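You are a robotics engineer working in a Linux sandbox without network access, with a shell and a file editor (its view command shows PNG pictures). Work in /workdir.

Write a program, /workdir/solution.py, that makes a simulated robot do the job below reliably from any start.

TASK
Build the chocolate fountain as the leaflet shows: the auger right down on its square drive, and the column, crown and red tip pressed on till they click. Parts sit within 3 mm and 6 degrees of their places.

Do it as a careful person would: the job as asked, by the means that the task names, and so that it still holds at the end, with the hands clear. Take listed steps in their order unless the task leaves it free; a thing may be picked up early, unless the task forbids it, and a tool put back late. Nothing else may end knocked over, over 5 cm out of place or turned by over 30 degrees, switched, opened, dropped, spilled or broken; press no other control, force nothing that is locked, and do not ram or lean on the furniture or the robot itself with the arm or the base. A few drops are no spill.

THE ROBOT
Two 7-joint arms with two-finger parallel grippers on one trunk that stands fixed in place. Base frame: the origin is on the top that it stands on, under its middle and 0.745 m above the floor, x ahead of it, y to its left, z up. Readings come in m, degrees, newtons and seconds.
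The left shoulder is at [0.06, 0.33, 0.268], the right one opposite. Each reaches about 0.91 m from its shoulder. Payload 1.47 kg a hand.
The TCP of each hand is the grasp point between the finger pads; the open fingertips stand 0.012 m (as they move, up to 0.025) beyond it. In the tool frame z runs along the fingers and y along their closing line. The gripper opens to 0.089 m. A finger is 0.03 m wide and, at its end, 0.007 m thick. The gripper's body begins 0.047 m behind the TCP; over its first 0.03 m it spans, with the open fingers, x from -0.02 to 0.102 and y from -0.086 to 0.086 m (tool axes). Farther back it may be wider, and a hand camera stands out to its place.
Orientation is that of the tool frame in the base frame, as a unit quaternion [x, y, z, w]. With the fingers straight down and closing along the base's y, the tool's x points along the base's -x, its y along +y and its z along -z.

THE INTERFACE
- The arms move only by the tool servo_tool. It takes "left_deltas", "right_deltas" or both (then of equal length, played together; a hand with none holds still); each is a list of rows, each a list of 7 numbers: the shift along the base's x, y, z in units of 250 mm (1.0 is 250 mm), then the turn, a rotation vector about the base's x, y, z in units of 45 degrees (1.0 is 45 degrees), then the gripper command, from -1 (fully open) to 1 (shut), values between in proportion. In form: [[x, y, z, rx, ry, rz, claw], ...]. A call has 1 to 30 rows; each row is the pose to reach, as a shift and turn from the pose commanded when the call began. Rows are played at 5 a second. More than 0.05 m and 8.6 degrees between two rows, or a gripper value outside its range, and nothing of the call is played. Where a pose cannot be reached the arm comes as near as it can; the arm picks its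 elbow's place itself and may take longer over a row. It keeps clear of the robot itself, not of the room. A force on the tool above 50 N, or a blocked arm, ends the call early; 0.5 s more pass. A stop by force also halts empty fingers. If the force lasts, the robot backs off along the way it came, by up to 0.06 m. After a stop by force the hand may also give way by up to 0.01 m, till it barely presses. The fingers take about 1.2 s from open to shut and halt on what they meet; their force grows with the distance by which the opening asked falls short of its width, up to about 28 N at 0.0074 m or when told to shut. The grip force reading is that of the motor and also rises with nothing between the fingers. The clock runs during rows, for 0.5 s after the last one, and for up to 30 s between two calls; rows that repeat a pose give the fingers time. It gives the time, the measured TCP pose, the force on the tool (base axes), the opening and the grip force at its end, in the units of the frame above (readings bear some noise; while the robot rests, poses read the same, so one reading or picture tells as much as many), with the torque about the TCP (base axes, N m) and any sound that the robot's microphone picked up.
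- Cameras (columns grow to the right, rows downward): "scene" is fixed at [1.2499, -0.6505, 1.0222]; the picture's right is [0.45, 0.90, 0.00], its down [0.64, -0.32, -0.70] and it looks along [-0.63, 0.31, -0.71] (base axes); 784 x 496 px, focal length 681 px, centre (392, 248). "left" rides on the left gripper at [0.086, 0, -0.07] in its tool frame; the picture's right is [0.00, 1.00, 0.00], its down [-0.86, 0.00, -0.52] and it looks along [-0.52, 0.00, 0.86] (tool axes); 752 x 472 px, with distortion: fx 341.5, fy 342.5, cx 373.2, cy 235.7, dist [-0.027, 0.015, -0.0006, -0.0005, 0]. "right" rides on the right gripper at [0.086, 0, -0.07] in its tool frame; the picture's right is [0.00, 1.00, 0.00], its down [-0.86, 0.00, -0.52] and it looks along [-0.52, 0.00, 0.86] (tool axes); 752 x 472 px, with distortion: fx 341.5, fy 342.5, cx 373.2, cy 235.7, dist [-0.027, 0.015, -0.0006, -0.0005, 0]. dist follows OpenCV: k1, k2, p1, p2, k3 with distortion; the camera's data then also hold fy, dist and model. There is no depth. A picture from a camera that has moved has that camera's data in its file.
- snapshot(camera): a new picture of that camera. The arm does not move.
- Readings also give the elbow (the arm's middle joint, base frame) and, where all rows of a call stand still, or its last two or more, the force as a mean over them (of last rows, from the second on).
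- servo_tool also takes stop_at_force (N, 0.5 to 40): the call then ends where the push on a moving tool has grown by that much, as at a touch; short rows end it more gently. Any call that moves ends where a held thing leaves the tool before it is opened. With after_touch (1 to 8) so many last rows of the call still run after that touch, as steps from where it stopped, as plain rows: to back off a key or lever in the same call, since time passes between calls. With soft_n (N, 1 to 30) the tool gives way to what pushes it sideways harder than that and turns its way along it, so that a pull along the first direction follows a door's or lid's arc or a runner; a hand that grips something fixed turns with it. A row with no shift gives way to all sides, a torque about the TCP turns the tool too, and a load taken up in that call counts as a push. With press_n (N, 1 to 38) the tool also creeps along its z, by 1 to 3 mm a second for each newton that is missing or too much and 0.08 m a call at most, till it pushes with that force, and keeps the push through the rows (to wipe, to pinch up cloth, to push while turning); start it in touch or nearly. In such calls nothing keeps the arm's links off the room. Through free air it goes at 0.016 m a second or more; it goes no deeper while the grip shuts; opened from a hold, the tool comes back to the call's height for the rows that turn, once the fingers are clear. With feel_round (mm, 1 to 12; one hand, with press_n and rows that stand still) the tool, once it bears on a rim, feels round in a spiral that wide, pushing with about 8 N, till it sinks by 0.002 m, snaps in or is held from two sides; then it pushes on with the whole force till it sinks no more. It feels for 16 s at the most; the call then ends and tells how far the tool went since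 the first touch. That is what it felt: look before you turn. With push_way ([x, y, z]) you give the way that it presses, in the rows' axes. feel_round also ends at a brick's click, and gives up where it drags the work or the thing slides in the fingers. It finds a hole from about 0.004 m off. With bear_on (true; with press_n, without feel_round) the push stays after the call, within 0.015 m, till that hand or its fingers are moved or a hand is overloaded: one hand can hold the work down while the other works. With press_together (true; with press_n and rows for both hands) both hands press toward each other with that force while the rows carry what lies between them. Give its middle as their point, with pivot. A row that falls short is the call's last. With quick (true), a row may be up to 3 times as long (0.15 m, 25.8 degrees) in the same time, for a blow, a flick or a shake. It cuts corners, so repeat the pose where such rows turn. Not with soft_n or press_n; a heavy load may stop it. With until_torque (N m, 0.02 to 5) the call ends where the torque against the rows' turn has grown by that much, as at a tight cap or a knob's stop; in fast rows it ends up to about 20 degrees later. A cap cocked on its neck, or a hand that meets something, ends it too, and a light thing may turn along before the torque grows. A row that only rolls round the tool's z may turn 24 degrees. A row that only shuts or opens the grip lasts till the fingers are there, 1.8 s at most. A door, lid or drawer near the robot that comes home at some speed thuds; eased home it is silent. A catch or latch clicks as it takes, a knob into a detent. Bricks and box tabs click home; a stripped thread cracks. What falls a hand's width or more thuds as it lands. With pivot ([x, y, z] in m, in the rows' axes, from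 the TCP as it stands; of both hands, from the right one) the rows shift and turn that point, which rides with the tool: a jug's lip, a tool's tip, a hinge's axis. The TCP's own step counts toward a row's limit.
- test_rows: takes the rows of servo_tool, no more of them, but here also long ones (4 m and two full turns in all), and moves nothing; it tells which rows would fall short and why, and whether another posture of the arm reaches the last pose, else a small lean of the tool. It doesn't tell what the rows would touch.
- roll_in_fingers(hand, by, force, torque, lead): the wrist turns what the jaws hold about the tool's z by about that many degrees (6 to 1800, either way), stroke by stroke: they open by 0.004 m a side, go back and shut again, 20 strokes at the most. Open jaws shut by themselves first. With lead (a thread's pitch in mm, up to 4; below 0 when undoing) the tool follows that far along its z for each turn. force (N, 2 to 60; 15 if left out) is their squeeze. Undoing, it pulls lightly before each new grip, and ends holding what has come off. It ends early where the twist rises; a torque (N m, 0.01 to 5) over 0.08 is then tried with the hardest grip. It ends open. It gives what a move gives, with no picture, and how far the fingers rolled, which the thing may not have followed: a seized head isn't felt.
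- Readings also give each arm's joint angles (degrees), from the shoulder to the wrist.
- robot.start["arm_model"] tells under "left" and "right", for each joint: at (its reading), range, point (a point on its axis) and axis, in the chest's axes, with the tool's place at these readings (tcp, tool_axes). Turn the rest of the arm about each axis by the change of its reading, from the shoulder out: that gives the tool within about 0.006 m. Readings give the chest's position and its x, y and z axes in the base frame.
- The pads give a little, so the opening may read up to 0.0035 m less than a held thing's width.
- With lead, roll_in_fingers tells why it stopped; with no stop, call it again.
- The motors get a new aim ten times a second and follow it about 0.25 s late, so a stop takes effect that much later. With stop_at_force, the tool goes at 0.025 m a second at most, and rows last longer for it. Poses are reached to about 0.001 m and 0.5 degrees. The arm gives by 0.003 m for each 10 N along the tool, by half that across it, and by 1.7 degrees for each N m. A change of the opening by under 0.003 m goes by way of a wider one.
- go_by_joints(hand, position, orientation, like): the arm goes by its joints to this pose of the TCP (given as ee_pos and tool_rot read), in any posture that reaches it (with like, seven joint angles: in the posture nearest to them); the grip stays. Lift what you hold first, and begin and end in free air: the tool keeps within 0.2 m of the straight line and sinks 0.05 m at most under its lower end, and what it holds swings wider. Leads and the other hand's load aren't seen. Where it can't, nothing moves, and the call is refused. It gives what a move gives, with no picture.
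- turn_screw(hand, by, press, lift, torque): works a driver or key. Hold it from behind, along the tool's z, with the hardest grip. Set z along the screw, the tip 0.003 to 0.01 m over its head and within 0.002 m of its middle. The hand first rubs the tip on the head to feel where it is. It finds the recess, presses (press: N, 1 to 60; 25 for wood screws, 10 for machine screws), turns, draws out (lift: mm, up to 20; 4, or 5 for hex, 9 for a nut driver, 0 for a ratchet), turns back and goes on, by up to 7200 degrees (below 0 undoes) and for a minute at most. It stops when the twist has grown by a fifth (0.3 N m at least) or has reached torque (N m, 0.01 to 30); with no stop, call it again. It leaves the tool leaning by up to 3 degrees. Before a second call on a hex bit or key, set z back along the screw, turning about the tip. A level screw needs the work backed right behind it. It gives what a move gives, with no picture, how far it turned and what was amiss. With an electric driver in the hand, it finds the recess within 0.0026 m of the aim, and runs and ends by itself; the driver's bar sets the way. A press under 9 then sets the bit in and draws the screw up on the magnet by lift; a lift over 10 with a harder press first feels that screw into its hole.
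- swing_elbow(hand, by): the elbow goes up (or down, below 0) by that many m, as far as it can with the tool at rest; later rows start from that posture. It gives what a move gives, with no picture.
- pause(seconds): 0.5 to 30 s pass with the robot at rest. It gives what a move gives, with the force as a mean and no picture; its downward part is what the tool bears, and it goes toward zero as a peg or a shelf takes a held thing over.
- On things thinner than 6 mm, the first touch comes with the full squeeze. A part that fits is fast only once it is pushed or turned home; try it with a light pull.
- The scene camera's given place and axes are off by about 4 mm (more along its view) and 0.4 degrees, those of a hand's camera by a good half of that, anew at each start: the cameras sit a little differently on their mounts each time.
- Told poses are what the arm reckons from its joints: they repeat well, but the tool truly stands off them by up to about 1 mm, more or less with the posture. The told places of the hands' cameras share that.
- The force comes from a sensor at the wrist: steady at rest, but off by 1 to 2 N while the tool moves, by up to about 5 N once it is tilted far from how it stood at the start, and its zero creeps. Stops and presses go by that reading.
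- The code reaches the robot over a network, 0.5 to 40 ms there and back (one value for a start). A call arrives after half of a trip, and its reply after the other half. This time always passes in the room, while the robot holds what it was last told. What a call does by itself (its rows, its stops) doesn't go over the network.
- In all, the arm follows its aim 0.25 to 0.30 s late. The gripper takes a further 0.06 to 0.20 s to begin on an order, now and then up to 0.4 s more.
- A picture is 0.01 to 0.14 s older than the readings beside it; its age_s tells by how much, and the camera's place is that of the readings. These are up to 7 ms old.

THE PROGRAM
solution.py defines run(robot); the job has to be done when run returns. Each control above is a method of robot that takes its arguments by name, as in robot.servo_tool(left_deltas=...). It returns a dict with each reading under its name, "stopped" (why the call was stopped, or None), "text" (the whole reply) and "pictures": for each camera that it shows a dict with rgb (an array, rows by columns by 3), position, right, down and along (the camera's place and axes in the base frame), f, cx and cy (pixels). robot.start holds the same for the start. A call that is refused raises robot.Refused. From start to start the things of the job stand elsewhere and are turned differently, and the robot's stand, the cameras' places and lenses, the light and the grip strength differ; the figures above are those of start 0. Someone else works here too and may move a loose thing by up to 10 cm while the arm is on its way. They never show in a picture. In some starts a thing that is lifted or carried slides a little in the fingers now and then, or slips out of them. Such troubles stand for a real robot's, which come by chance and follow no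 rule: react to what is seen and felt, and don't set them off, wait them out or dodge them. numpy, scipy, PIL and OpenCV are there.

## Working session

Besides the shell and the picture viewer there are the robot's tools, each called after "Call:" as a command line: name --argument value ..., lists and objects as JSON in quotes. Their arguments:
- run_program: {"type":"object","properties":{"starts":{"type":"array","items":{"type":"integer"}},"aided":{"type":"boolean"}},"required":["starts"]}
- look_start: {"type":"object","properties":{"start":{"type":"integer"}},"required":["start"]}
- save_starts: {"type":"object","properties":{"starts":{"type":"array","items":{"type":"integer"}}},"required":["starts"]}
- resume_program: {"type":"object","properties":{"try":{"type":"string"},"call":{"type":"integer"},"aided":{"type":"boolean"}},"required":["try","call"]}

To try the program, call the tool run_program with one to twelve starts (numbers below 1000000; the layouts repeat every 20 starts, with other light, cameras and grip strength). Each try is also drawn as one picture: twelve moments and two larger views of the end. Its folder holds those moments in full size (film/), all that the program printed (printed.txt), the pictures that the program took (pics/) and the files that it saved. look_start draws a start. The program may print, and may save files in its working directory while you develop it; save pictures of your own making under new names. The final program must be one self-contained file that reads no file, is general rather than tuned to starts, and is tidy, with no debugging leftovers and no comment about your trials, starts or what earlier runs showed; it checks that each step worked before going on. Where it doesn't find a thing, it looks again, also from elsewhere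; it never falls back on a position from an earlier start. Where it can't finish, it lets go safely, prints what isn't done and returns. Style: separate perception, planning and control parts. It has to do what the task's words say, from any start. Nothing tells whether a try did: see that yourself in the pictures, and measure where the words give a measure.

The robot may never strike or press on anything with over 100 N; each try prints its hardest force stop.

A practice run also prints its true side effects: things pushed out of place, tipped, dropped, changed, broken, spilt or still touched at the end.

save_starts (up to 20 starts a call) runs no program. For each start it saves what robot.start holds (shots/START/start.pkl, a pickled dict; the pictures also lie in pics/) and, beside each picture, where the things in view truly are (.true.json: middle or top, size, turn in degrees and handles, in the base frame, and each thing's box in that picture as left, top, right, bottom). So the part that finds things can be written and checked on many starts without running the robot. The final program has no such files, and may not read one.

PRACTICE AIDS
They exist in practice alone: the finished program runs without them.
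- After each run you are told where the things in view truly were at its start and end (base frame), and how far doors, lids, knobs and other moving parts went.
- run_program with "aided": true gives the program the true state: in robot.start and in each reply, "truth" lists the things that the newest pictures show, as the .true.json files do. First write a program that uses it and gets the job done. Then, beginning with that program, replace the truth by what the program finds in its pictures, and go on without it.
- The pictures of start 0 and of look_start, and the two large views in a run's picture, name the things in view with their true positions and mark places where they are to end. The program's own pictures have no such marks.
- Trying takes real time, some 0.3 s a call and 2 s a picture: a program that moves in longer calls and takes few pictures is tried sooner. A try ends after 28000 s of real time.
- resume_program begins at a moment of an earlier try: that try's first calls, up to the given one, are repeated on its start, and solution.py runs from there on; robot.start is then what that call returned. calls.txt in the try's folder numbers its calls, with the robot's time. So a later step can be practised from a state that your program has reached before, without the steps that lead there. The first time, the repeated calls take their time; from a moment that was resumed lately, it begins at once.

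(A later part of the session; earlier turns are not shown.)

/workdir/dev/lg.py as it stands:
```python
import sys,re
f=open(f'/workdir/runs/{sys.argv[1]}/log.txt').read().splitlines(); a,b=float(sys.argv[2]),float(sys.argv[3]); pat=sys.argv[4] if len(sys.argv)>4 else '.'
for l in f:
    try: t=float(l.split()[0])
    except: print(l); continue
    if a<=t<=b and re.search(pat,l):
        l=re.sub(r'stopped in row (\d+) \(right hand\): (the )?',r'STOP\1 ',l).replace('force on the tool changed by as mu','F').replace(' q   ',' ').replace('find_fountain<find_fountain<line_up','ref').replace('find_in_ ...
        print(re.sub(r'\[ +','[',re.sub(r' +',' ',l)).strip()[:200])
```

```bash
cd /workdir && cat src/a_head.py src/b_perception.py
```

```text
"""Builds the chocolate fountain with the right arm and its hand camera.

Every part is a solid of revolution of known section. Perception fits these sections to the edges in the
pictures, planning picks grips and ways that clear everything, and control moves the arm and feels each
part home. Lengths are in metres (sections in mm) and angles in degrees.
"""
from dataclasses import dataclass, field, replace
from functools import cached_property, lru_cache

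import cv2
import numpy as np
from scipy.optimize import differential_evolution
from scipy.spatial.transform import Rotation

MM = 0.001
UP = np.array([0.0, 0.0, 1.0])


# ======================================================================================================
# Geometry and the things of the job
# ======================================================================================================

def unit(v):
    return v / np.maximum(np.linalg.norm(v, axis=-1, keepdims=True), 1e-12)


def length(v):
    return float(np.linalg.norm(v))


def level(heading):
    """The level unit vector with this heading."""
    return np.array([np.cos(np.radians(heading)), np.sin(np.radians(heading)), 0.0])


def heading_of(v):
    return np.degrees(np.arctan2(v[..., 1], v[..., 0]))


def angle_between(a, b):
    return float(np.degrees(np.arccos(np.clip(a @ b, -1, 1))))


def turn(rotation_vector):
    return Rotation.from_rotvec(rotation_vector).as_matrix()


def turn_onto(a, b):
    """The least rotation that takes direction a to direction b."""
    axis = np.cross(a, b)
    if length(axis) < 1e-9:
        axis = across(a)[0]
    return turn(unit(axis) * np.radians(angle_between(a, b)))


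def across(axis):
    """Two unit vectors square to the axis (or to each of many axes) and to each other."""
    other = np.where(np.abs(axis[..., :1]) < 0.8, [1.0, 0.0, 0.0], [0.0, 1.0, 0.0])
    second = unit(np.cross(axis, other))
    return np.cross(second, axis), second


FINGERS_DOWN = np.diag([-1.0, 1.0, -1.0])


def attitude(heading, pitch, roll=0.0):
    """Tool axes: the camera looks along the heading, and the fingers lean that way by the pitch."""
    return Rotation.from_euler('ZYX', [heading, -pitch, roll], degrees=True).as_matrix() @ FINGERS_DOWN


def attitude_angles(axes):
    return Rotation.from_matrix(axes @ FINGERS_DOWN).as_euler('ZYX', degrees=True) * [1, -1, 1]


@dataclass(frozen=True)
class Pose:
    """A place and axes (as columns) of the tool."""
    at: np.ndarray
    axes: np.ndarray

    def shifted(self, by):
        return Pose(self.at + by, self.axes)

    def turned(self, rotation, about):
        return Pose(about + rotation @ (self.at - about), rotation @ self.axes)

    def outward(self, points):
        return self.at + points @ self.axes.T

    def inward(self, points):
        return (points - self.at) @ self.axes


class Shape:
    """A solid of revolution.

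    section: (radius, height) corners, up the outside and in over the top.
    creases: the corners that show as edges; top: those of them that always show from above.
    proof: the least support by the pictures at which such a thing is taken to be there.
    """

    def __init__(self, name, colour, section, creases, top, proof=0.4):
        self.name, self.colour, self.proof = name, colour, proof
        self.section = np.array(section, float) * MM
        self.creases = self.section[list(creases)]
        self.top = self.section[list(top)]
        self.radius, self.height = self.section.max(0)
        self.foot_radius = self.section[self.section[:, 1] < 2 * MM, 0].max()


def tier(name, rim, bend, creases=(2, 4, 5, 6)):
    section = [(15.4, 0), (rim - 1.5, 0), (rim, 0.8), bend, (21, 13.8), (21, 26), (15.4, 26)]
    return Shape(name, 'steel', section, creases, top=(2, 5, 6))


BASE = Shape('base', 'steel', [(0, 0), (72, 0), (72, 50), (91, 81), (91, 84), (85.3, 84), (59, 54), (0, 54)],
             creases=(4, 5, 6), top=(4, 5))
COLUMN = Shape('column', 'steel', [(13, 0), (15, 0), (15, 162), (13, 162)], creases=(1, 2, 3), top=(2, 3))
AUGER = Shape('auger', 'white', [(0, 0), (9.7, 0), (9.7, 13.8), (6, 13.8), (6, 168), (4, 168), (4, 178), (0, 178)],
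              creases=(1, 4, 6), top=(6,), proof=0.15)
SPACER = Shape('spacer', 'brown', [(16.6, 0), (21, 0), (21, 18), (16.3, 18), (15.5, 17), (15.5, 1)],
               creases=(0, 1, 2, 3), top=(2, 3))
LARGE_TIER = tier('large tier', 60, (44, 8.6))
MEDIUM_TIER = tier('medium tier', 48, (38, 9))
SMALL_TIER = tier('small tier', 36, (31, 10), creases=(2, 3, 4, 5, 6))
CROWN = Shape('crown', 'copper', [(15.3, 0), (20, 0), (20, 9), (28, 15.2), (28, 18), (12.6, 10.5), (12.6, 8), (15.3, 8)],
              creases=(1, 3, 4, 5), top=(4, 5))
TIP = Shape('red tip', 'red', [(4.3, 0), (9, 0), (9, 15), (6, 20), (0, 20), (0, 10), (4.3, 10)],
            creases=(1, 3), top=(1, 2, 3))
CUP = Shape('cup', 'steel', [(13, 0), (17, 0), (17, 45), (13, 45)], creases=(1, 2, 3), top=(2, 3), proof=0.3)
PEG = Shape('peg', 'steel', [(0, 0), (11.6, 0), (11.6, 22.6), (9.2, 25), (0, 25)], creases=(1, 3), top=(1, 2, 3))


@dataclass(frozen=True, eq=False)
class Thing:
    """A shape somewhere: the middle of its foot, its axis, and how well the pictures bear that out."""
    shape: Shape
    foot: np.ndarray
    axis: np.ndarray = field(default_factory=UP.copy)
    support: float = 0.0

    def point(self, height):
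        return self.foot + height * self.axis

    @property
    def middle(self):
        return self.point(self.shape.height / 2)

    @property
    def tilt(self):
        return angle_between(self.axis, UP)

    def inward(self, pose):
        return replace(self, foot=pose.inward(self.foot), axis=self.axis @ pose.axes)

    def outward(self, pose):
        return replace(self, foot=pose.outward(self.foot), axis=pose.axes @ self.axis)


OPEN = 0.0887
CAMERA = np.array([0.086, 0.0, -0.07])


def fingertip(opening):
    """How far the fingertips stand beyond the TCP at this opening."""
    return np.sqrt(0.055 ** 2 - (opening / 2 - 0.0089) ** 2) - 0.030


def finger_links(opening):
    """Each finger's pad and linkage, as the corners of convex bodies in the tool's frame."""
    inner, end = opening / 2, fingertip(opening)
    pad = [(inner, end), (inner + 0.007, end), (inner + 0.016, end - 0.045), (inner, end - 0.045)]
    linkage = [(inner + 0.004, end - 0.035), (inner + 0.019, end - 0.040), (inner + 0.034, end - 0.064),
               (0.055, -0.085), (0.005, -0.085), (0.005, -0.062)]
    return [np.array([(x, side * y, z) for y, z in outline for x in (-half, half)])
            for outline, half in ((pad, 0.015), (linkage, 0.018)) for side in (-1, 1)]


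# ======================================================================================================
# Perception
# ======================================================================================================

class Mount:
    """How the hand camera truly sits against its told place: a shift and a turn in the camera's axes."""

    def __init__(self):
        self.error = np.zeros(6)


class View:
    """A picture of the hand camera, rid of distortion, with the tool's pose and opening at the time."""

    def __init__(self, picture, tool, opening, mount):
        self.tool, self.opening, self.mount = tool, opening, mount
        self.focal = np.array([picture['f'], picture.get('fy', picture['f'])])
        self.centre = np.array([picture['cx'], picture['cy']])
        self.told_at = np.array(picture['position'], float)
        self.told_axes = Rotation.from_matrix(np.array([picture[k] for k in ('right', 'down', 'along')]).T).as_matrix()
        self.size = np.array(picture['rgb'].shape[1::-1])
        lens = np.array([[self.focal[0], 0, self.centre[0]], [0, self.focal[1], self.centre[1]], [0, 0, 1]])
        maps = cv2.initUndistortRectifyMap(lens, np.array(picture.get('dist', np.zeros(5)), float), None, lens,
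                                           tuple(map(int, self.size)), cv2.CV_32FC1)
        self.rgb = cv2.remap(np.float32(picture['rgb']), *maps, cv2.INTER_CUBIC, borderMode=cv2.BORDER_REPLICATE)
        self.rgb = cv2.GaussianBlur(self.rgb.clip(0, 255), (0, 0), 0.6)
        self.tone = 30 * (self.rgb + 4) ** 0.6 / 3.5
        self.grains = {}
        self.place()
        self.fingers = np.zeros(self.rgb.shape[:2], np.uint8)
        for corners in finger_links(opening):
            hull = cv2.convexHull(np.int32(self.project(tool.outward(corners)).clip(-3000, 3000)))
            cv2.fillConvexPoly(self.fingers, hull, 1)
        self.fingers = cv2.dilate(self.fingers, np.ones((7, 7))) > 0

    def place(self):
        """Sets the camera's place and axes from what is known of its mount."""
        self.at = self.told_at + self.told_axes @ self.mount.error[:3]
        self.axes = self.told_axes @ turn(self.mount.error[3:])

    def project(self, points):
        local = (points - self.at) @ self.axes
        return local[..., :2] / np.maximum(local[..., 2:], 0.005) * self.focal + self.centre

    def index(self, pixels):
        whole = np.clip(pixels + 0.5, 0, self.size - 1).astype(np.int32)
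        return whole[..., 1], whole[..., 0]

    def shows(self, points, pixels):
        """Which points lie within the picture and not behind a finger."""
        within = ((pixels > 4) & (pixels < self.size - 5)).all(-1)
        between = np.abs((points - self.tool.at) @ self.tool.axes[:, 1]) < self.opening / 2 + 0.5 * MM
        return within & (between | ~self.fingers[self.index(pixels)])

    def agreement(self, pixels, normals, blur):
        """Near 1 where an edge with this normal passes the pixel, near -1 where one crosses it, else 0."""
        if blur not in self.grains:
            dx, dy = (cv2.Scharr(self.tone, cv2.CV_32F, *order) / 32 for order in ((1, 0), (0, 1)))
            xx, yy, xy = (cv2.GaussianBlur((a * b).sum(2), (0, 0), blur) for a, b in ((dx, dx), (dy, dy), (dx, dy)))
            self.grains[blur] = np.dstack([xx - yy, 2 * xy]) / (xx + yy + 6.0 ** 2)[..., None]
        grain = self.grains[blur][self.index(pixels)]
        x, y = normals[..., 0], normals[..., 1]
        return grain[..., 0] * (x * x - y * y) + grain[..., 1] * 2 * x * y

    def nearest_edges(self, pixels, normals, reach):
        """Along each normal: how far off the most likely edge lies (pixels), and its strength."""
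        steps = np.arange(-reach - 1, reach + 1.01, 0.5)
        tangents = normals[:, ::-1] * [1, -1]
        line = pixels[:, None] + normals[:, None] * steps[:, None]
        colours = sum(cv2.remap(self.tone, np.float32(line + side * tangents[:, None]), None, cv2.INTER_CUBIC,
                                borderMode=cv2.BORDER_REPLICATE) for side in (-1.2, 0, 1.2)) / 3
        slope, steps = np.linalg.norm(colours[:, 2:] - colours[:, :-2], axis=2), steps[2:-2]
        before, here, after = slope[:, :-2], slope[:, 1:-1], slope[:, 2:]
        merit = (here >= before) * (here >= after) * np.sqrt(here) * np.exp(-0.5 * (steps / (0.7 * reach)) ** 2)
        best = np.arange(len(pixels)), merit.argmax(1)
        fine = (before[best] - after[best]) / (before[best] - 2 * here[best] + after[best] - 1e-6)
        return steps[best[1]] + 0.25 * fine.clip(-1, 1), here[best] * (merit[best] > 0)


def hidden_by(thing, points, eye):
    """Which points the thing hides from the eye."""
    start, ray = points - thing.foot, unit(eye - points)
    z0, dz = start @ thing.axis, ray @ thing.axis
    start, ray = start - z0[:, None] * thing.axis, ray - dz[:, None] * thing.axis
    rr, rs, ss, z0, dz = (v[:, None] for v in ((ray * ray).sum(1), (ray * start).sum(1), (start * start).sum(1), z0, dz))
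    corner = thing.shape.section
    side = np.roll(corner, -1, 0) - corner
    nr, nz = unit(side)[:, 1], -unit(side)[:, 0]
    gap = nr * corner[:, 0] + nz * (corner[:, 1] - z0)
    a, b, c = nr ** 2 * rr - (nz * dz) ** 2, nr ** 2 * rs + gap * nz * dz, nr ** 2 * ss - gap ** 2
    root = np.sqrt(np.maximum(b * b - a * c, 0))
    way = np.stack([-b - root, -b + root]) / np.where(np.abs(a) < 1e-14, 1e-14, a)
    r = np.sqrt(np.maximum(rr * way ** 2 + 2 * rs * way + ss, 0)) - corner[:, 0]
    z = z0 + dz * way - corner[:, 1]
    along = (r * side[:, 0] + z * side[:, 1]) / (side ** 2).sum(1)
    hit = (np.abs(r * nr + z * nz) < 1e-6) & (along >= 0) & (along <= 1) & (way > 0.8 * MM)
    return hit.any((0, 2))


def contour(thing, view, others=()):
    """Points on the thing's visible creases and outline, with their pixels and the normals there."""
    shape, toward = thing.shape, view.at - thing.foot
    height = toward @ thing.axis
    first = unit(toward - height * thing.axis + 1e-9 * across(thing.axis)[0])
    axes = np.array([first, np.cross(thing.axis, first), thing.axis])
    spacing = 4 * length(view.at - thing.middle) / view.focal[0]
    points, tangents = [], []
    for r, z in shape.creases:
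        angle = np.linspace(0, 2 * np.pi, int(np.clip(2 * np.pi * r / spacing, 14, 100)), endpoint=False)
        points.append(np.c_[r * np.cos(angle), r * np.sin(angle), np.full(len(angle), z)])
        tangents.append(np.c_[-np.sin(angle), np.cos(angle), 0 * angle])
    for (r0, z0), (r1, z1) in zip(shape.section[:-1], shape.section[1:]):
        if z1 - z0 < 2.9 * MM or shape is BASE:
            continue
        cosine = (r0 + (r1 - r0) * (height - z0) / (z1 - z0)) / max(toward @ first, 1e-6)
        if abs(cosine) < 0.9:
            count = int(np.clip(np.hypot(r1 - r0, z1 - z0) / spacing, 2, 40))
            share = (np.arange(count)[:, None] + 1) / (count + 1)
            for sine in np.sqrt(1 - cosine ** 2) * np.array([-1, 1]):
                low, high = (np.array([(r + 1e-5) * cosine, (r + 1e-5) * sine, z]) for r, z in ((r0, z0), (r1, z1)))
                points.append(low + share * (high - low))
                tangents.append(np.tile(unit(high - low), (count, 1)))
    points, tangents = thing.foot + np.vstack(points) @ axes, np.vstack(tangents) @ axes
    seen = view.shows(points, view.project(points))
    sight = unit(thing.middle - view.at)
    for other in (thing, *others):
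        reach = sum(np.hypot(t.shape.radius, t.shape.height / 2) for t in (thing, other))
        if seen.any() and length(np.cross(other.middle - view.at, sight)) < reach:
            seen[seen] = ~hidden_by(other, points[seen], view.at)
    points, pixels = points[seen], view.project(points[seen])
    normals = unit(view.project(points + 1e-4 * tangents[seen]) - pixels)[:, ::-1] * [1, -1]
    return points, pixels, normals


def support(thing, views, others=()):
    """How well the pictures bear the thing out, from about 0 to 1; too little of it in view counts as 0."""
    marks = [view.agreement(*contour(thing, view, others)[1:], 0.7) for view in views]
    weights = [min(len(mark), 60) for mark in marks]
    return sum(w * mark.mean() for w, mark in zip(weights, marks) if w) / (sum(weights) + 6)


def edge_terms(thing, view, others, reach):
    """Misses of the thing's contour in one view, their weights, and how they change with thing and camera."""
    points, pixels, normals = contour(thing, view, others)
    if len(points) < 6:
        return np.zeros(0), np.zeros(0), np.zeros((0, 5)), np.zeros((0, 6))
    miss, strength = view.nearest_edges(pixels, normals, reach)
    local = (points - view.at) @ view.axes
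    pull = normals * view.focal / local[:, 2:]
    pull = np.c_[pull, -(pull * local[:, :2]).sum(1) / local[:, 2]]
    world = pull @ view.axes.T
    by_thing = np.c_[world, np.cross(points - thing.middle, world) @ np.transpose(across(thing.axis))]
    by_camera = -np.c_[pull, np.cross(local, pull)]
    weight = strength ** 2 / (strength ** 2 + 6.0 ** 2) * min(1, 50 / len(points)) / 0.6 ** 2
    return miss, weight, by_thing, by_camera


@dataclass(frozen=True)
class Belief:
    """Where a thing is thought to be: the spread of its middle along three axes, and of its tilt."""
    thing: Thing
    spread: tuple = (10 * MM, 10 * MM, 1.5 * MM)
    tilt: float = 3.0
    axes: np.ndarray = field(default_factory=lambda: np.eye(3))

    def terms(self, thing):
        stiffness = np.zeros((5, 5))
        stiffness[:3, :3] = self.axes @ np.diag(1 / np.square(self.spread)) @ self.axes.T
        stiffness[3:, 3:] = np.eye(2) / np.radians(self.tilt) ** 2
        off = np.r_[self.thing.middle - thing.middle, across(thing.axis) @ np.cross(thing.axis, self.thing.axis)]
        return stiffness, stiffness @ off


def fit(beliefs, views, others=(), reaches=(5, 3, 2, 1.5, 1.5), start=None, mount=None, as_one=False):
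    """Moves the things till their contours lie on edges, or only shifts them as one. A mount is put right as well."""
    things = list(start or [belief.thing for belief in beliefs])
    count = 5 * len(things)
    free = np.vstack([np.eye(5, 3)] * len(things) + [np.zeros((6, 3))]) if as_one else np.eye(count + 6)
    mount_stiffness = np.diag(1 / np.square([3 * MM] * 3 + [np.radians(0.3)] * 3))
    for reach in reaches:
        blocks = [(i, *edge_terms(thing, view, [*things[:i], *things[i + 1:], *others], reach))
                  for i, thing in enumerate(things) for view in views]
        miss, weight = (np.concatenate([block[k] for block in blocks]) for k in (1, 2))
        slopes = np.vstack([np.c_[np.zeros((len(a), 5 * i)), a, np.zeros((len(a), count - 5 * i - 5)), b * bool(mount)]
                            for i, _, _, a, b in blocks])
        stiffness, pull = np.zeros((count + 6, count + 6)), np.zeros(count + 6)
        for i, (belief, thing) in enumerate(zip(beliefs, things)):
            stiffness[5 * i:5 * i + 5, 5 * i:5 * i + 5], pull[5 * i:5 * i + 5] = belief.terms(thing)
        stiffness[count:, count:] = mount_stiffness
        if mount:
            pull[count:] = -mount_stiffness @ mount.error
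        step = np.zeros(count + 6)
        for scale in reach * np.array([0.6, 0.4, 0.25, 0.25]):
            weighted = slopes.T * (weight / (1 + ((miss - slopes @ step) / scale) ** 2))
            step = free @ np.linalg.solve(free.T @ (weighted @ slopes + stiffness) @ free, free.T @ (weighted @ miss + pull))
        for i, (thing, change) in enumerate(zip(things, step[:count].reshape(-1, 5))):
            axis = turn(change[3:] @ across(thing.axis)) @ thing.axis
            things[i] = Thing(thing.shape, thing.middle + change[:3] - axis * thing.shape.height / 2, axis)
        if mount:
            mount.error = mount.error + step[count:]
            for view in views:
                view.place()
    return [replace(thing, support=support(thing, views, [*things[:i], *things[i + 1:], *others]))
            for i, thing in enumerate(things)]
```

```bash
cd /workdir && cat src/b_perception2.py
```

```text
def locate(belief, views, others=(), tries=3):
    """The best fit within the belief's spread: tries many places roughly, then fits the likeliest."""
    thing, count = belief.thing, 2500
    draws = np.random.default_rng(0).normal(size=(count, 5)) * np.linspace(0, 1.6, count)[:, None]
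    shifts = (draws[:, :3] * belief.spread) @ belief.axes.T
    turns = turn(np.radians(belief.tilt) * draws[:, 3:] @ across(thing.axis))
    marks, weight = np.zeros(count), 6
    for view in views:
        points, _, normals = contour(thing, view, others)
        some = slice(None, None, len(points) // 90 + 1)
        moved = (points[some] - thing.middle) @ turns.transpose(0, 2, 1) + (thing.middle + shifts)[:, None]
        marks += view.agreement(view.project(moved), normals[some], 1.5).sum(1)
        weight += len(points[some])
    marks = marks / weight - 0.005 * (draws ** 2).sum(1)
    pixel = min(length(view.at - thing.middle) / view.focal[0] for view in views)
    found = []
    for k in peaks(marks, shifts, 3 * pixel, tries):
        axis = turns[k] @ thing.axis
        start = Thing(thing.shape, thing.middle + shifts[k] - axis * thing.shape.height / 2, axis)
        found += fit([belief], views, others, reaches=(4, 3, 2, 1.5), start=[start])
    return max(found, key=lambda other: other.support)


def peaks(marks, places, apart, count):
    """The indices of the best marks whose places lie apart."""
    marks, best = marks.copy(), []
    while len(best) < count and np.isfinite(marks).any():
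        best.append(int(marks.argmax()))
        marks[np.linalg.norm(places - places[best[-1]], axis=1) < apart] = -np.inf
    return best


def colour_of(thing, views, others=()):
    """The median colour of the thing's visible faces."""
    section, axes = thing.shape.section, np.array([*across(thing.axis), thing.axis])
    angles = np.linspace(0, 2 * np.pi, 12, endpoint=False)
    points = thing.foot + np.array([(r * np.cos(a), r * np.sin(a), z) for a in angles
                                    for r, z in (section[1:] + section[:-1]) / 2]) @ axes
    colours = [np.zeros((0, 3))]
    for view in views:
        pixels = view.project(points)
        seen = view.shows(points, pixels)
        for other in (thing, *others):
            seen &= ~hidden_by(other, points, view.at)
        colours.append(view.rgb[view.index(pixels[seen])])
    colours = np.vstack(colours)
    return np.median(colours, 0) if len(colours) else np.ones(3)


def ground_grid(low, high, step):
    x, y = np.meshgrid(np.arange(low[0], high[0], step), np.arange(low[1], high[1], step))
    return np.dstack([x, y, 0 * x])


WORKSPACE = np.array([[0.08, -0.45], [1.0, 0.07]])
CELL = 2 * MM


class Board:
    """The blue board on the table."""
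    HEIGHT = 10 * MM

    def __init__(self, centre, heading, size):
        self.centre, self.half = np.r_[centre, 0.0], np.array(size) / 2
        self.axes = np.array([level(heading), level(heading + 90)])

    def beyond(self, points):
        """How far the points lie outside of the board's outline (below 0 within it), and which way is out."""
        local = (points - self.centre) @ self.axes.T
        over = np.abs(local) - self.half
        out = np.where(over.max(-1, keepdims=True) > 0, np.maximum(over, 0), over >= over.max(-1, keepdims=True))
        distance = np.linalg.norm(np.maximum(over, 0), axis=-1) + np.minimum(over.max(-1), 0)
        return distance, unit(out * np.sign(local)) @ self.axes

    def resting(self, shape, places):
        """The feet and axes with which the shape may rest at these places: flat, or leaning on the edge."""
        (beyond, out), radius, doubt = self.beyond(places), shape.foot_radius, 4 * MM
        feet = np.vstack([places[beyond < doubt] + UP * self.HEIGHT, places[beyond > radius - doubt]])
        axes = np.tile(UP, (len(feet), 1))
        if radius > 0.4 * shape.height + self.HEIGHT:
            leans = (beyond > -doubt) & (beyond < radius + doubt)
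            sine = self.HEIGHT / (radius + 1.05 * beyond[leans, None].clip(0, radius))
            feet = np.vstack([feet, places[leans] + UP * radius * sine])
            axes = np.vstack([axes, out[leans] * sine + UP * np.sqrt(1 - sine ** 2)])
        return feet, axes


def scan(shape, feet, axes, views, others=(), blur=1.5):
    """For each foot and axis: how well the shape's top circles there lie on edges in the pictures."""
    angles = np.linspace(0, 2 * np.pi, 18, endpoint=False)[:, None]
    marks, weights = np.zeros(len(feet)), np.full(len(feet), 0.5)
    alive = np.arange(len(feet))
    for done, (r, z) in enumerate(shape.top[::-1]):
        first, second = across(axes[alive])
        centres = feet[alive] + z * axes[alive]
        points = np.float32(centres[:, None] + r * (first[:, None] * np.cos(angles) + second[:, None] * np.sin(angles)))
        for view in views:
            pixels = view.project(points)
            seen = view.shows(points, pixels)
            for other in others:
                seen &= ~hidden_by(other, centres, view.at)[:, None]
            normals = unit(np.roll(pixels, 1, 1) - np.roll(pixels, -1, 1))[..., ::-1] * [1, -1]
            marks[alive] += (view.agreement(pixels, normals, blur) * seen).mean(1)
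            weights[alive] += seen.mean(1)
        alive = np.argsort(-marks / weights)[:max(len(feet) // 10, 500)] if not done else alive
    return np.where(np.isin(np.arange(len(feet)), alive), marks / weights, -1.0)


def warmth_map(places, views, base):
    """How red against blue the ground looks at these places in each view; nan where it doesn't show."""
    layers = []
    for view in views:
        points = places.reshape(-1, 3)
        pixels = view.project(points)
        red, _, blue = view.rgb[view.index(pixels)].T
        seen = view.shows(points, pixels) & ~hidden_by(base, points, view.at)
        layers.append(np.where(seen, (red - blue) / (red + blue + 10), np.nan).reshape(places.shape[:2]))
    return np.array(layers)


def find_base(views, mount):
    """Finds the bowl, and sets the camera's mount right by it."""
    feet = ground_grid(*WORKSPACE, 6 * MM).reshape(-1, 3) + UP * Board.HEIGHT
    marks = scan(BASE, feet, np.tile(UP, (len(feet), 1)), views, blur=2.5)
    belief = Belief(Thing(BASE, feet[marks.argmax()]), (20 * MM, 20 * MM, 0.3 * MM), 0.1)
    return fit([belief], views, reaches=(9, 7, 5, 3, 2, 1.5), mount=mount)[0]


class Leaflet:
    """The leaflet on its easel, given by the middle and the heading of its bottom edge."""
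    WIDTH, DEPTH, HEIGHT, LEAN = 0.42, 0.2, 0.27, np.radians(26)

    def __init__(self, front, heading):
        self.front, self.axes = np.r_[front, 0.0], np.array([level(heading), level(heading + 90), UP])

    def beyond(self, points):
        along, back, up = np.moveaxis((points - self.front) @ self.axes.T, -1, 0)
        return np.max([np.abs(along) - self.WIDTH / 2, up * np.sin(self.LEAN) - back * np.cos(self.LEAN),
                       back - self.DEPTH, up - self.HEIGHT], 0)


def find_board(places, blue, base):
    """The rectangle round the blue patch on which the bowl stands."""
    from_base = np.linalg.norm(places[..., :2] - base.foot[:2], axis=2)
    mask = cv2.morphologyEx(np.uint8(blue | (from_base < BASE.radius)), cv2.MORPH_OPEN, np.ones((9, 9)))
    labels = cv2.connectedComponents(mask)[1]
    patch = places[labels == labels.flat[from_base.argmin()]]
    heading = cv2.minAreaRect(np.float32(patch[:, :2]))[2]
    axes = np.array([level(heading), level(heading + 90)])
    local, sides = patch @ axes.T, []
    for k in (0, 1):
        strip = np.round(local[:, 1 - k] / 0.01)
        ends = np.array([(local[strip == s, k].min(), local[strip == s, k].max()) for s in np.unique(strip)])
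        sides.append((np.percentile(ends[:, 0], 30) - CELL, np.percentile(ends[:, 1], 70) + CELL))
    return Board((np.mean(sides, 1) @ axes)[:2], heading, np.ptp(sides, axis=1))


def find_leaflet(places, covered, board):
    """The edge of the leaflet's width behind the board where the wood ends."""
    behind = (board.beyond(places)[0] > 0) & (places[..., 1] > board.centre[1])
    cover = np.float32(np.where(behind, covered - 0.5, 0))
    offsets, best = ground_grid((-0.24, -0.1), (0.24, 0.1), CELL), []
    for heading in range(-20, 21):
        along, back = offsets @ level(heading), offsets @ level(heading + 90)
        near = (np.abs(along) < Leaflet.WIDTH / 2 + 0.02) & (back > -0.016) & (back < 0.03)
        pattern = near * np.where((np.abs(along) < Leaflet.WIDTH / 2) & (back > 0), 1, -1)
        match = cv2.filter2D(cover, -1, np.float32(pattern), borderType=cv2.BORDER_CONSTANT)
        best.append((match.max(), heading, match.argmax()))
    _, heading, cell = max(best)
    return Leaflet(places.reshape(-1, 3)[cell, :2], heading)


def find_ground(views, base):
    """Finds the board and the leaflet by how the ground's colour lies between the board's blue and the wood."""
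    places = ground_grid((0.0, -0.55), (1.15, 0.2), CELL)
    warmth = np.sort(warmth_map(places + UP * Board.HEIGHT, views, base), 0)
    usual = np.take_along_axis(warmth, np.maximum(np.isfinite(warmth).sum(0) - 1, 0)[None] // 2, 0)[0]
    from_base = np.linalg.norm(places[..., :2] - base.foot[:2], axis=2)
    blue, wood = np.nanpercentile(usual[from_base < 0.16], 35), np.nanpercentile(usual[from_base < 0.45], 85)
    woodiness = (usual - blue) / (wood - blue)
    board = find_board(places, woodiness < 0.2, base)
    return board, find_leaflet(places, woodiness < 0.6, board)


def apart(a, b):
    """The level distance between two things' middles."""
    return length((a.middle - b.middle)[:2])


def overlap(a, b):
    return apart(a, b) < a.shape.foot_radius + b.shape.foot_radius - 5 * MM


REDNESS = {'steel': (0, 1.35), 'white': (0, 1.35), 'brown': (1.12, 9), 'copper': (1.4, 9), 'red': (2.2, 99)}


def auger_in(cup, views, others):
    return locate(Belief(Thing(AUGER, cup.foot), (1.5 * MM, 1.5 * MM, 1 * MM), 2), views, [*others, cup])


def convincing(thing, views, others=()):
    """Whether the edges and the colour are those of such a thing."""
    if thing.support < thing.shape.proof:
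        return False
    if thing.shape is CUP:
        return auger_in(thing, views, others).support > AUGER.proof
    red, green, _ = colour_of(thing, views, others)
    low, high = REDNESS[thing.shape.colour]
    return low < red / max(green, 1) < high


def resting_belief(thing, spread=10 * MM):
    if thing.shape is AUGER:
        return Belief(thing, (spread / 2, spread / 2, 0.7 * MM), 2)
    flat = thing.tilt < 4
    return Belief(thing, (spread, spread, (0.7 if flat else 2) * MM), 1 if flat else 5)


def settled(thing):
    """The thing set exactly upright on the board or the table, if it is nearly so."""
    level_under = Board.HEIGHT * (thing.foot[2] > Board.HEIGHT / 2)
    if thing.shape is AUGER or thing.tilt > 4 or abs(thing.foot[2] - level_under) > 4 * MM:
        return thing
    return replace(thing, foot=np.r_[thing.middle[:2], level_under], axis=UP)


def calibrate(things, views, mount):
    """Fits the things and the camera's mount together; the known heights of flat things fix the distances."""
    things = [settled(thing) for thing in things]
    beliefs = [Belief(thing, (5 * MM, 5 * MM, 0.2 * MM), 0.2) if thing.tilt == 0 else resting_belief(thing)
               for thing in things]
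    return [settled(thing) for thing in fit(beliefs, views, reaches=(3, 2, 1.5), mount=mount)]


def centred(held):
    """A part (in the tool's frame) as the closing fingers leave it: midway between them and square to them."""
    at_pads, axis = held.point(-held.foot @ held.axis) * [1, 0, 1], unit(held.axis * [1, 0, 1])
    return replace(held, foot=at_pads + (held.foot @ held.axis) * axis, axis=axis)


def find_in_hand(held, view, others):
    """Where a part sits between the fingers (in the tool's frame), given where it sat before."""
    belief = Belief(held.outward(view.tool), (4 * MM, 1.2 * MM, 4 * MM), 3, view.tool.axes)
    return locate(belief, [view], others, tries=4).inward(view.tool)


def find_fountain(parts, view, others):
    """The parts of the fountain, shifted as one to where they show in the view."""
    rigid = [part for part in parts if part.shape is not AUGER]
    others = [*others, *(part for part in parts if part.shape is AUGER)]
    lead = max(rigid, key=lambda part: len(contour(part, view, [*parts, *others])[0]) / length(view.at - part.middle) ** 2)
    spread = (3 * MM, 3 * MM, 1 * MM)
    rough = locate(Belief(lead, spread, 0.1), [view], [*others, *(part for part in rigid if part is not lead)])
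    start = [replace(part, foot=part.foot + rough.middle - lead.middle) for part in rigid]
    beliefs = [Belief(part, np.multiply(spread, np.sqrt(len(rigid))), 0.1) for part in rigid]
    return fit(beliefs, [view], others, reaches=(3, 2, 1.5), start=start, as_one=True), rough.support


def candidates(shape, views, board, others, region, count):
    """Fits of the shape at the likeliest free places where it may rest within the region."""
    places = ground_grid(*region, 3 * MM).reshape(-1, 3)
    for other in others:
        if other.foot[2] < 0.05:
            gap = shape.foot_radius + other.shape.foot_radius - 5 * MM
            places = places[np.linalg.norm((places - other.middle)[:, :2], axis=1) > gap]
    feet, axes = board.resting(shape, places)
    marks = scan(shape, feet, axes, views, [other for other in others if other.shape.height > 0.04])
    found = []
    for k in peaks(marks, feet, 8 * MM, count):
        found += fit([resting_belief(Thing(shape, feet[k], axes[k]))], views, others, reaches=(3, 2, 1.5))
    return found


def find_things(shapes, views, board, others, region=WORKSPACE):
    """Finds as many of these shapes as show. The surest claim their places first; the rest are sought anew."""
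    found, missing = [], list(shapes)
    for _ in range(3):
        known = [*others, *found]
        offers = [thing for shape in dict.fromkeys(missing)
                  for thing in candidates(shape, views, board, known, region, 3 + 3 * missing.count(shape))]
        for thing in sorted(offers, key=lambda offer: -offer.support):
            around = [*others, *found]
            if thing.shape not in missing or thing.support < 0.25 or any(overlap(thing, other) for other in found):
                continue
            thing = max(thing, locate(resting_belief(thing, 4 * MM), views, around), key=lambda fitted: fitted.support)
            if thing.tilt < 34 and convincing(thing, views, around) and not any(overlap(thing, t) for t in found):
                found.append(thing)
                missing.remove(thing.shape)
        if not missing or len(known) == len(others) + len(found):
            break
    return found
```

```bash
cd /workdir && python3 dev/lg.py 011_start43 0 9999 'SETBACK|SURVEY|HOVER' | head -70; echo; python3 dev/lg.py 011_start47 0 400 'SETBACK|SURVEY|HOVER|@' | head -50
```

```text
23.5 #15 SURVEY mount [-0.4 0.1 1. ] [-2.5 -1.3 -0.6] done 0
46.8 #16 HOVER take k 0 merit 2.00 slack 17.2
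56.7 #23 HOVER put_on k 0 merit 2.00 slack 22.0
73.6 #34 HOVER take k 0 merit 1.56 slack 15.2
86.0 #42 HOVER put_on k 0 merit 2.00 slack 3.2
103.3 #49 HOVER feel_top<seat_auger<finish_step k 0 merit 2.00 slack 21.2
114.0 #54 HOVER take k 0 merit 1.93 slack 10.1
118.3 #58 SETBACK the spacer is not where it was
179.2 #84 SURVEY mount [-0.3 -0.3 1.3] [-2.8 -1.6 -0.8] done 2
188.9 #86 HOVER take k 0 merit 1.93 slack 10.1
193.1 #90 SETBACK the spacer is not where it was
255.9 #119 SURVEY mount [-0.2 -0.2 1. ] [-2.9 -1.6 -0.7] done 2
265.9 #121 HOVER take k 0 merit 1.93 slack 10.1
278.8 #130 HOVER put_on k 0 merit 2.00 slack 8.2
300.0 #144 HOVER take k 0 merit 2.00 slack 10.8
304.2 #148 SETBACK the large tier is not where it was
364.9 #177 SURVEY mount [-0.4 -0.2 1.1] [-2.7 -1.3 -0.9] done 3
376.0 #178 HOVER take k 0 merit 2.00 slack 10.8
383.6 #184 SETBACK the hand finds no way there
430.1 #201 SURVEY mount [0.2 0.6 1.6] [-1. -2.1 -0.8] done 3
444.6 #203 HOVER put_on k 0 merit 2.00 slack 15.2
469.3 #214 HOVER take k 0 merit 1.70 slack 1.2
487.6 #224 HOVER put_on k 0 merit 2.00 slack 14.8
512.9 #235 HOVER take k 0 merit 1.70 slack 11.4
531.9 #244 HOVER put_on k 0 merit 2.00 slack 19.8
545.4 #252 SETBACK no spacer is to be seen within reach
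602.9 #278 SURVEY mount [-0.4 0.4 0.7] [-2.1 -1.2 -0.6] done 6
613.3 #279 HOVER take k 0 merit 1.57 slack 6.8
624.4 #286 HOVER put_on k 0 merit 2.00 slack 13.4
645.1 #300 HOVER take k 0 merit 2.00 slack 13.2
656.5 #307 HOVER put_on k 0 merit 2.00 slack 21.2
672.7 #316 HOVER take k 0 merit 1.55 slack 16.5
687.0 #323 HOVER put_on k 0 merit 2.00 slack 22.0
699.8 #331 HOVER take k 0 merit 1.78 slack 9.1
710.6 #338 HOVER put_on k 0 merit 2.00 slack 1.4

23.7 #15 SURVEY mount [-0.5 0.3 -1.1] [0.8 1.4 0.4] done 0
23.7 #15 base@[490.2 -254.4 10. ] t0.0 s0.78
23.7 #15 crown@[644.6 -304.7 10. ] t0.0 s0.83
23.7 #15 spacer@[357.5 -288.2 10. ] t0.0 s0.74
23.7 #15 column@[311.1 -234. 10. ] t0.0 s0.69
23.7 #15 spacer@[153.1 -120.7 0. ] t0.0 s0.74
23.7 #15 medium tier@[781. -290.9 10. ] t0.0 s0.67
23.7 #15 large tier@[380.7 -99.1 10. ] t0.0 s0.66
23.7 #15 red tip@[678.4 -130.3 10. ] t0.0 s0.63
23.7 #15 spacer@[806.3 -162.9 7.9] t22.7 s0.64
23.7 #15 small tier@[252.6 -123.6 10. ] t0.0 s0.65
23.7 #15 auger@[721.4 -77.3 10.6] t3.3 s0.30
23.7 #15 cup@[720.7 -84.8 10. ] t0.0 s0.53
23.7 #15 peg@[290.1 -304.3 10. ] t0.0 s0.57
48.2 #17 HOVER take k 0 merit 1.22 slack 13.0
48.2 #18 locate sight<take spacer@[807.3 -163.1 6.7] t20.7 s0.66 err[0.5 -0.1 -0.9] tt21 moved [0.8 -0.2 -1.2] 1.9deg
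52.4 #21 locate sight<take spacer@[806. -163.3 6.4] t24.2 s0.72 err[-0.3 -0.3 -1.3] tt21 moved [-0.9 -0.2 -0.4] 3.5deg
56.0 #23 SETBACK the hand finds no way there
78.9 #37 SURVEY mount [-0.4 0. -1.5] [0.6 1.5 0.4] done 0
78.9 #37 base@[490.2 -254.6 10. ] t0.0 s0.76
78.9 #37 crown@[644.8 -304.9 10. ] t0.0 s0.84
78.9 #37 spacer@[357.4 -288.3 10. ] t0.0 s0.74
78.9 #37 spacer@[153. -120.8 0. ] t0.0 s0.75
78.9 #37 column@[311.1 -234.3 10. ] t0.0 s0.68
78.9 #37 medium tier@[781.2 -291.2 10. ] t0.0 s0.66
78.9 #37 red tip@[678.7 -130.4 10. ] t0.0 s0.62
78.9 #37 small tier@[252.4 -123.9 10. ] t0.0 s0.63
78.9 #37 large tier@[380.6 -99.2 10. ] t0.0 s0.48
78.9 #37 auger@[721.6 -77.8 10.5] t2.7 s0.29
78.9 #37 cup@[720.7 -84.8 10. ] t0.0 s0.53
78.9 #37 peg@[290.1 -304.3 10. ] t0.0 s0.57
78.9 #37 SETBACK the hand finds no way there
111.7 #50 SURVEY mount [-0.4 0.2 -1.2] [0.7 1.4 0.9] done 0
111.7 #50 base@[490.1 -254.5 10. ] t0.0 s0.76
111.7 #50 crown@[644.4 -305. 10. ] t0.0 s0.84
111.7 #50 spacer@[357.3 -288.1 10. ] t0.0 s0.75
111.7 #50 spacer@[153. -120.4 0. ] t0.0 s0.76
111.7 #50 column@[311.1 -233.9 10. ] t0.0 s0.68
111.7 #50 medium tier@[780.8 -291.3 10. ] t0.0 s0.68
111.7 #50 red tip@[678.4 -130.4 10. ] t0.0 s0.61
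111.7 #50 small tier@[252.5 -123.6 10. ] t0.0 s0.63
111.7 #50 large tier@[380.7 -99.1 10. ] t0.0 s0.48
111.7 #50 auger@[721.7 -76.5 10.1] t3.1 s0.29
111.7 #50 cup@[720.7 -84.8 10. ] t0.0 s0.53
111.7 #50 peg@[290.1 -304.3 10. ] t0.0 s0.57
111.7 #50 SETBACK the hand finds no way there
143.2 #63 SURVEY mount [-0.3 0.2 -1.2] [0.9 1.4 0.8] done 0
143.2 #63 base@[490.1 -254.6 10. ] t0.0 s0.76
143.2 #63 crown@[644.5 -305. 10. ] t0.0 s0.83
143.2 #63 spacer@[357.3 -288.3 10. ] t0.0 s0.74
```

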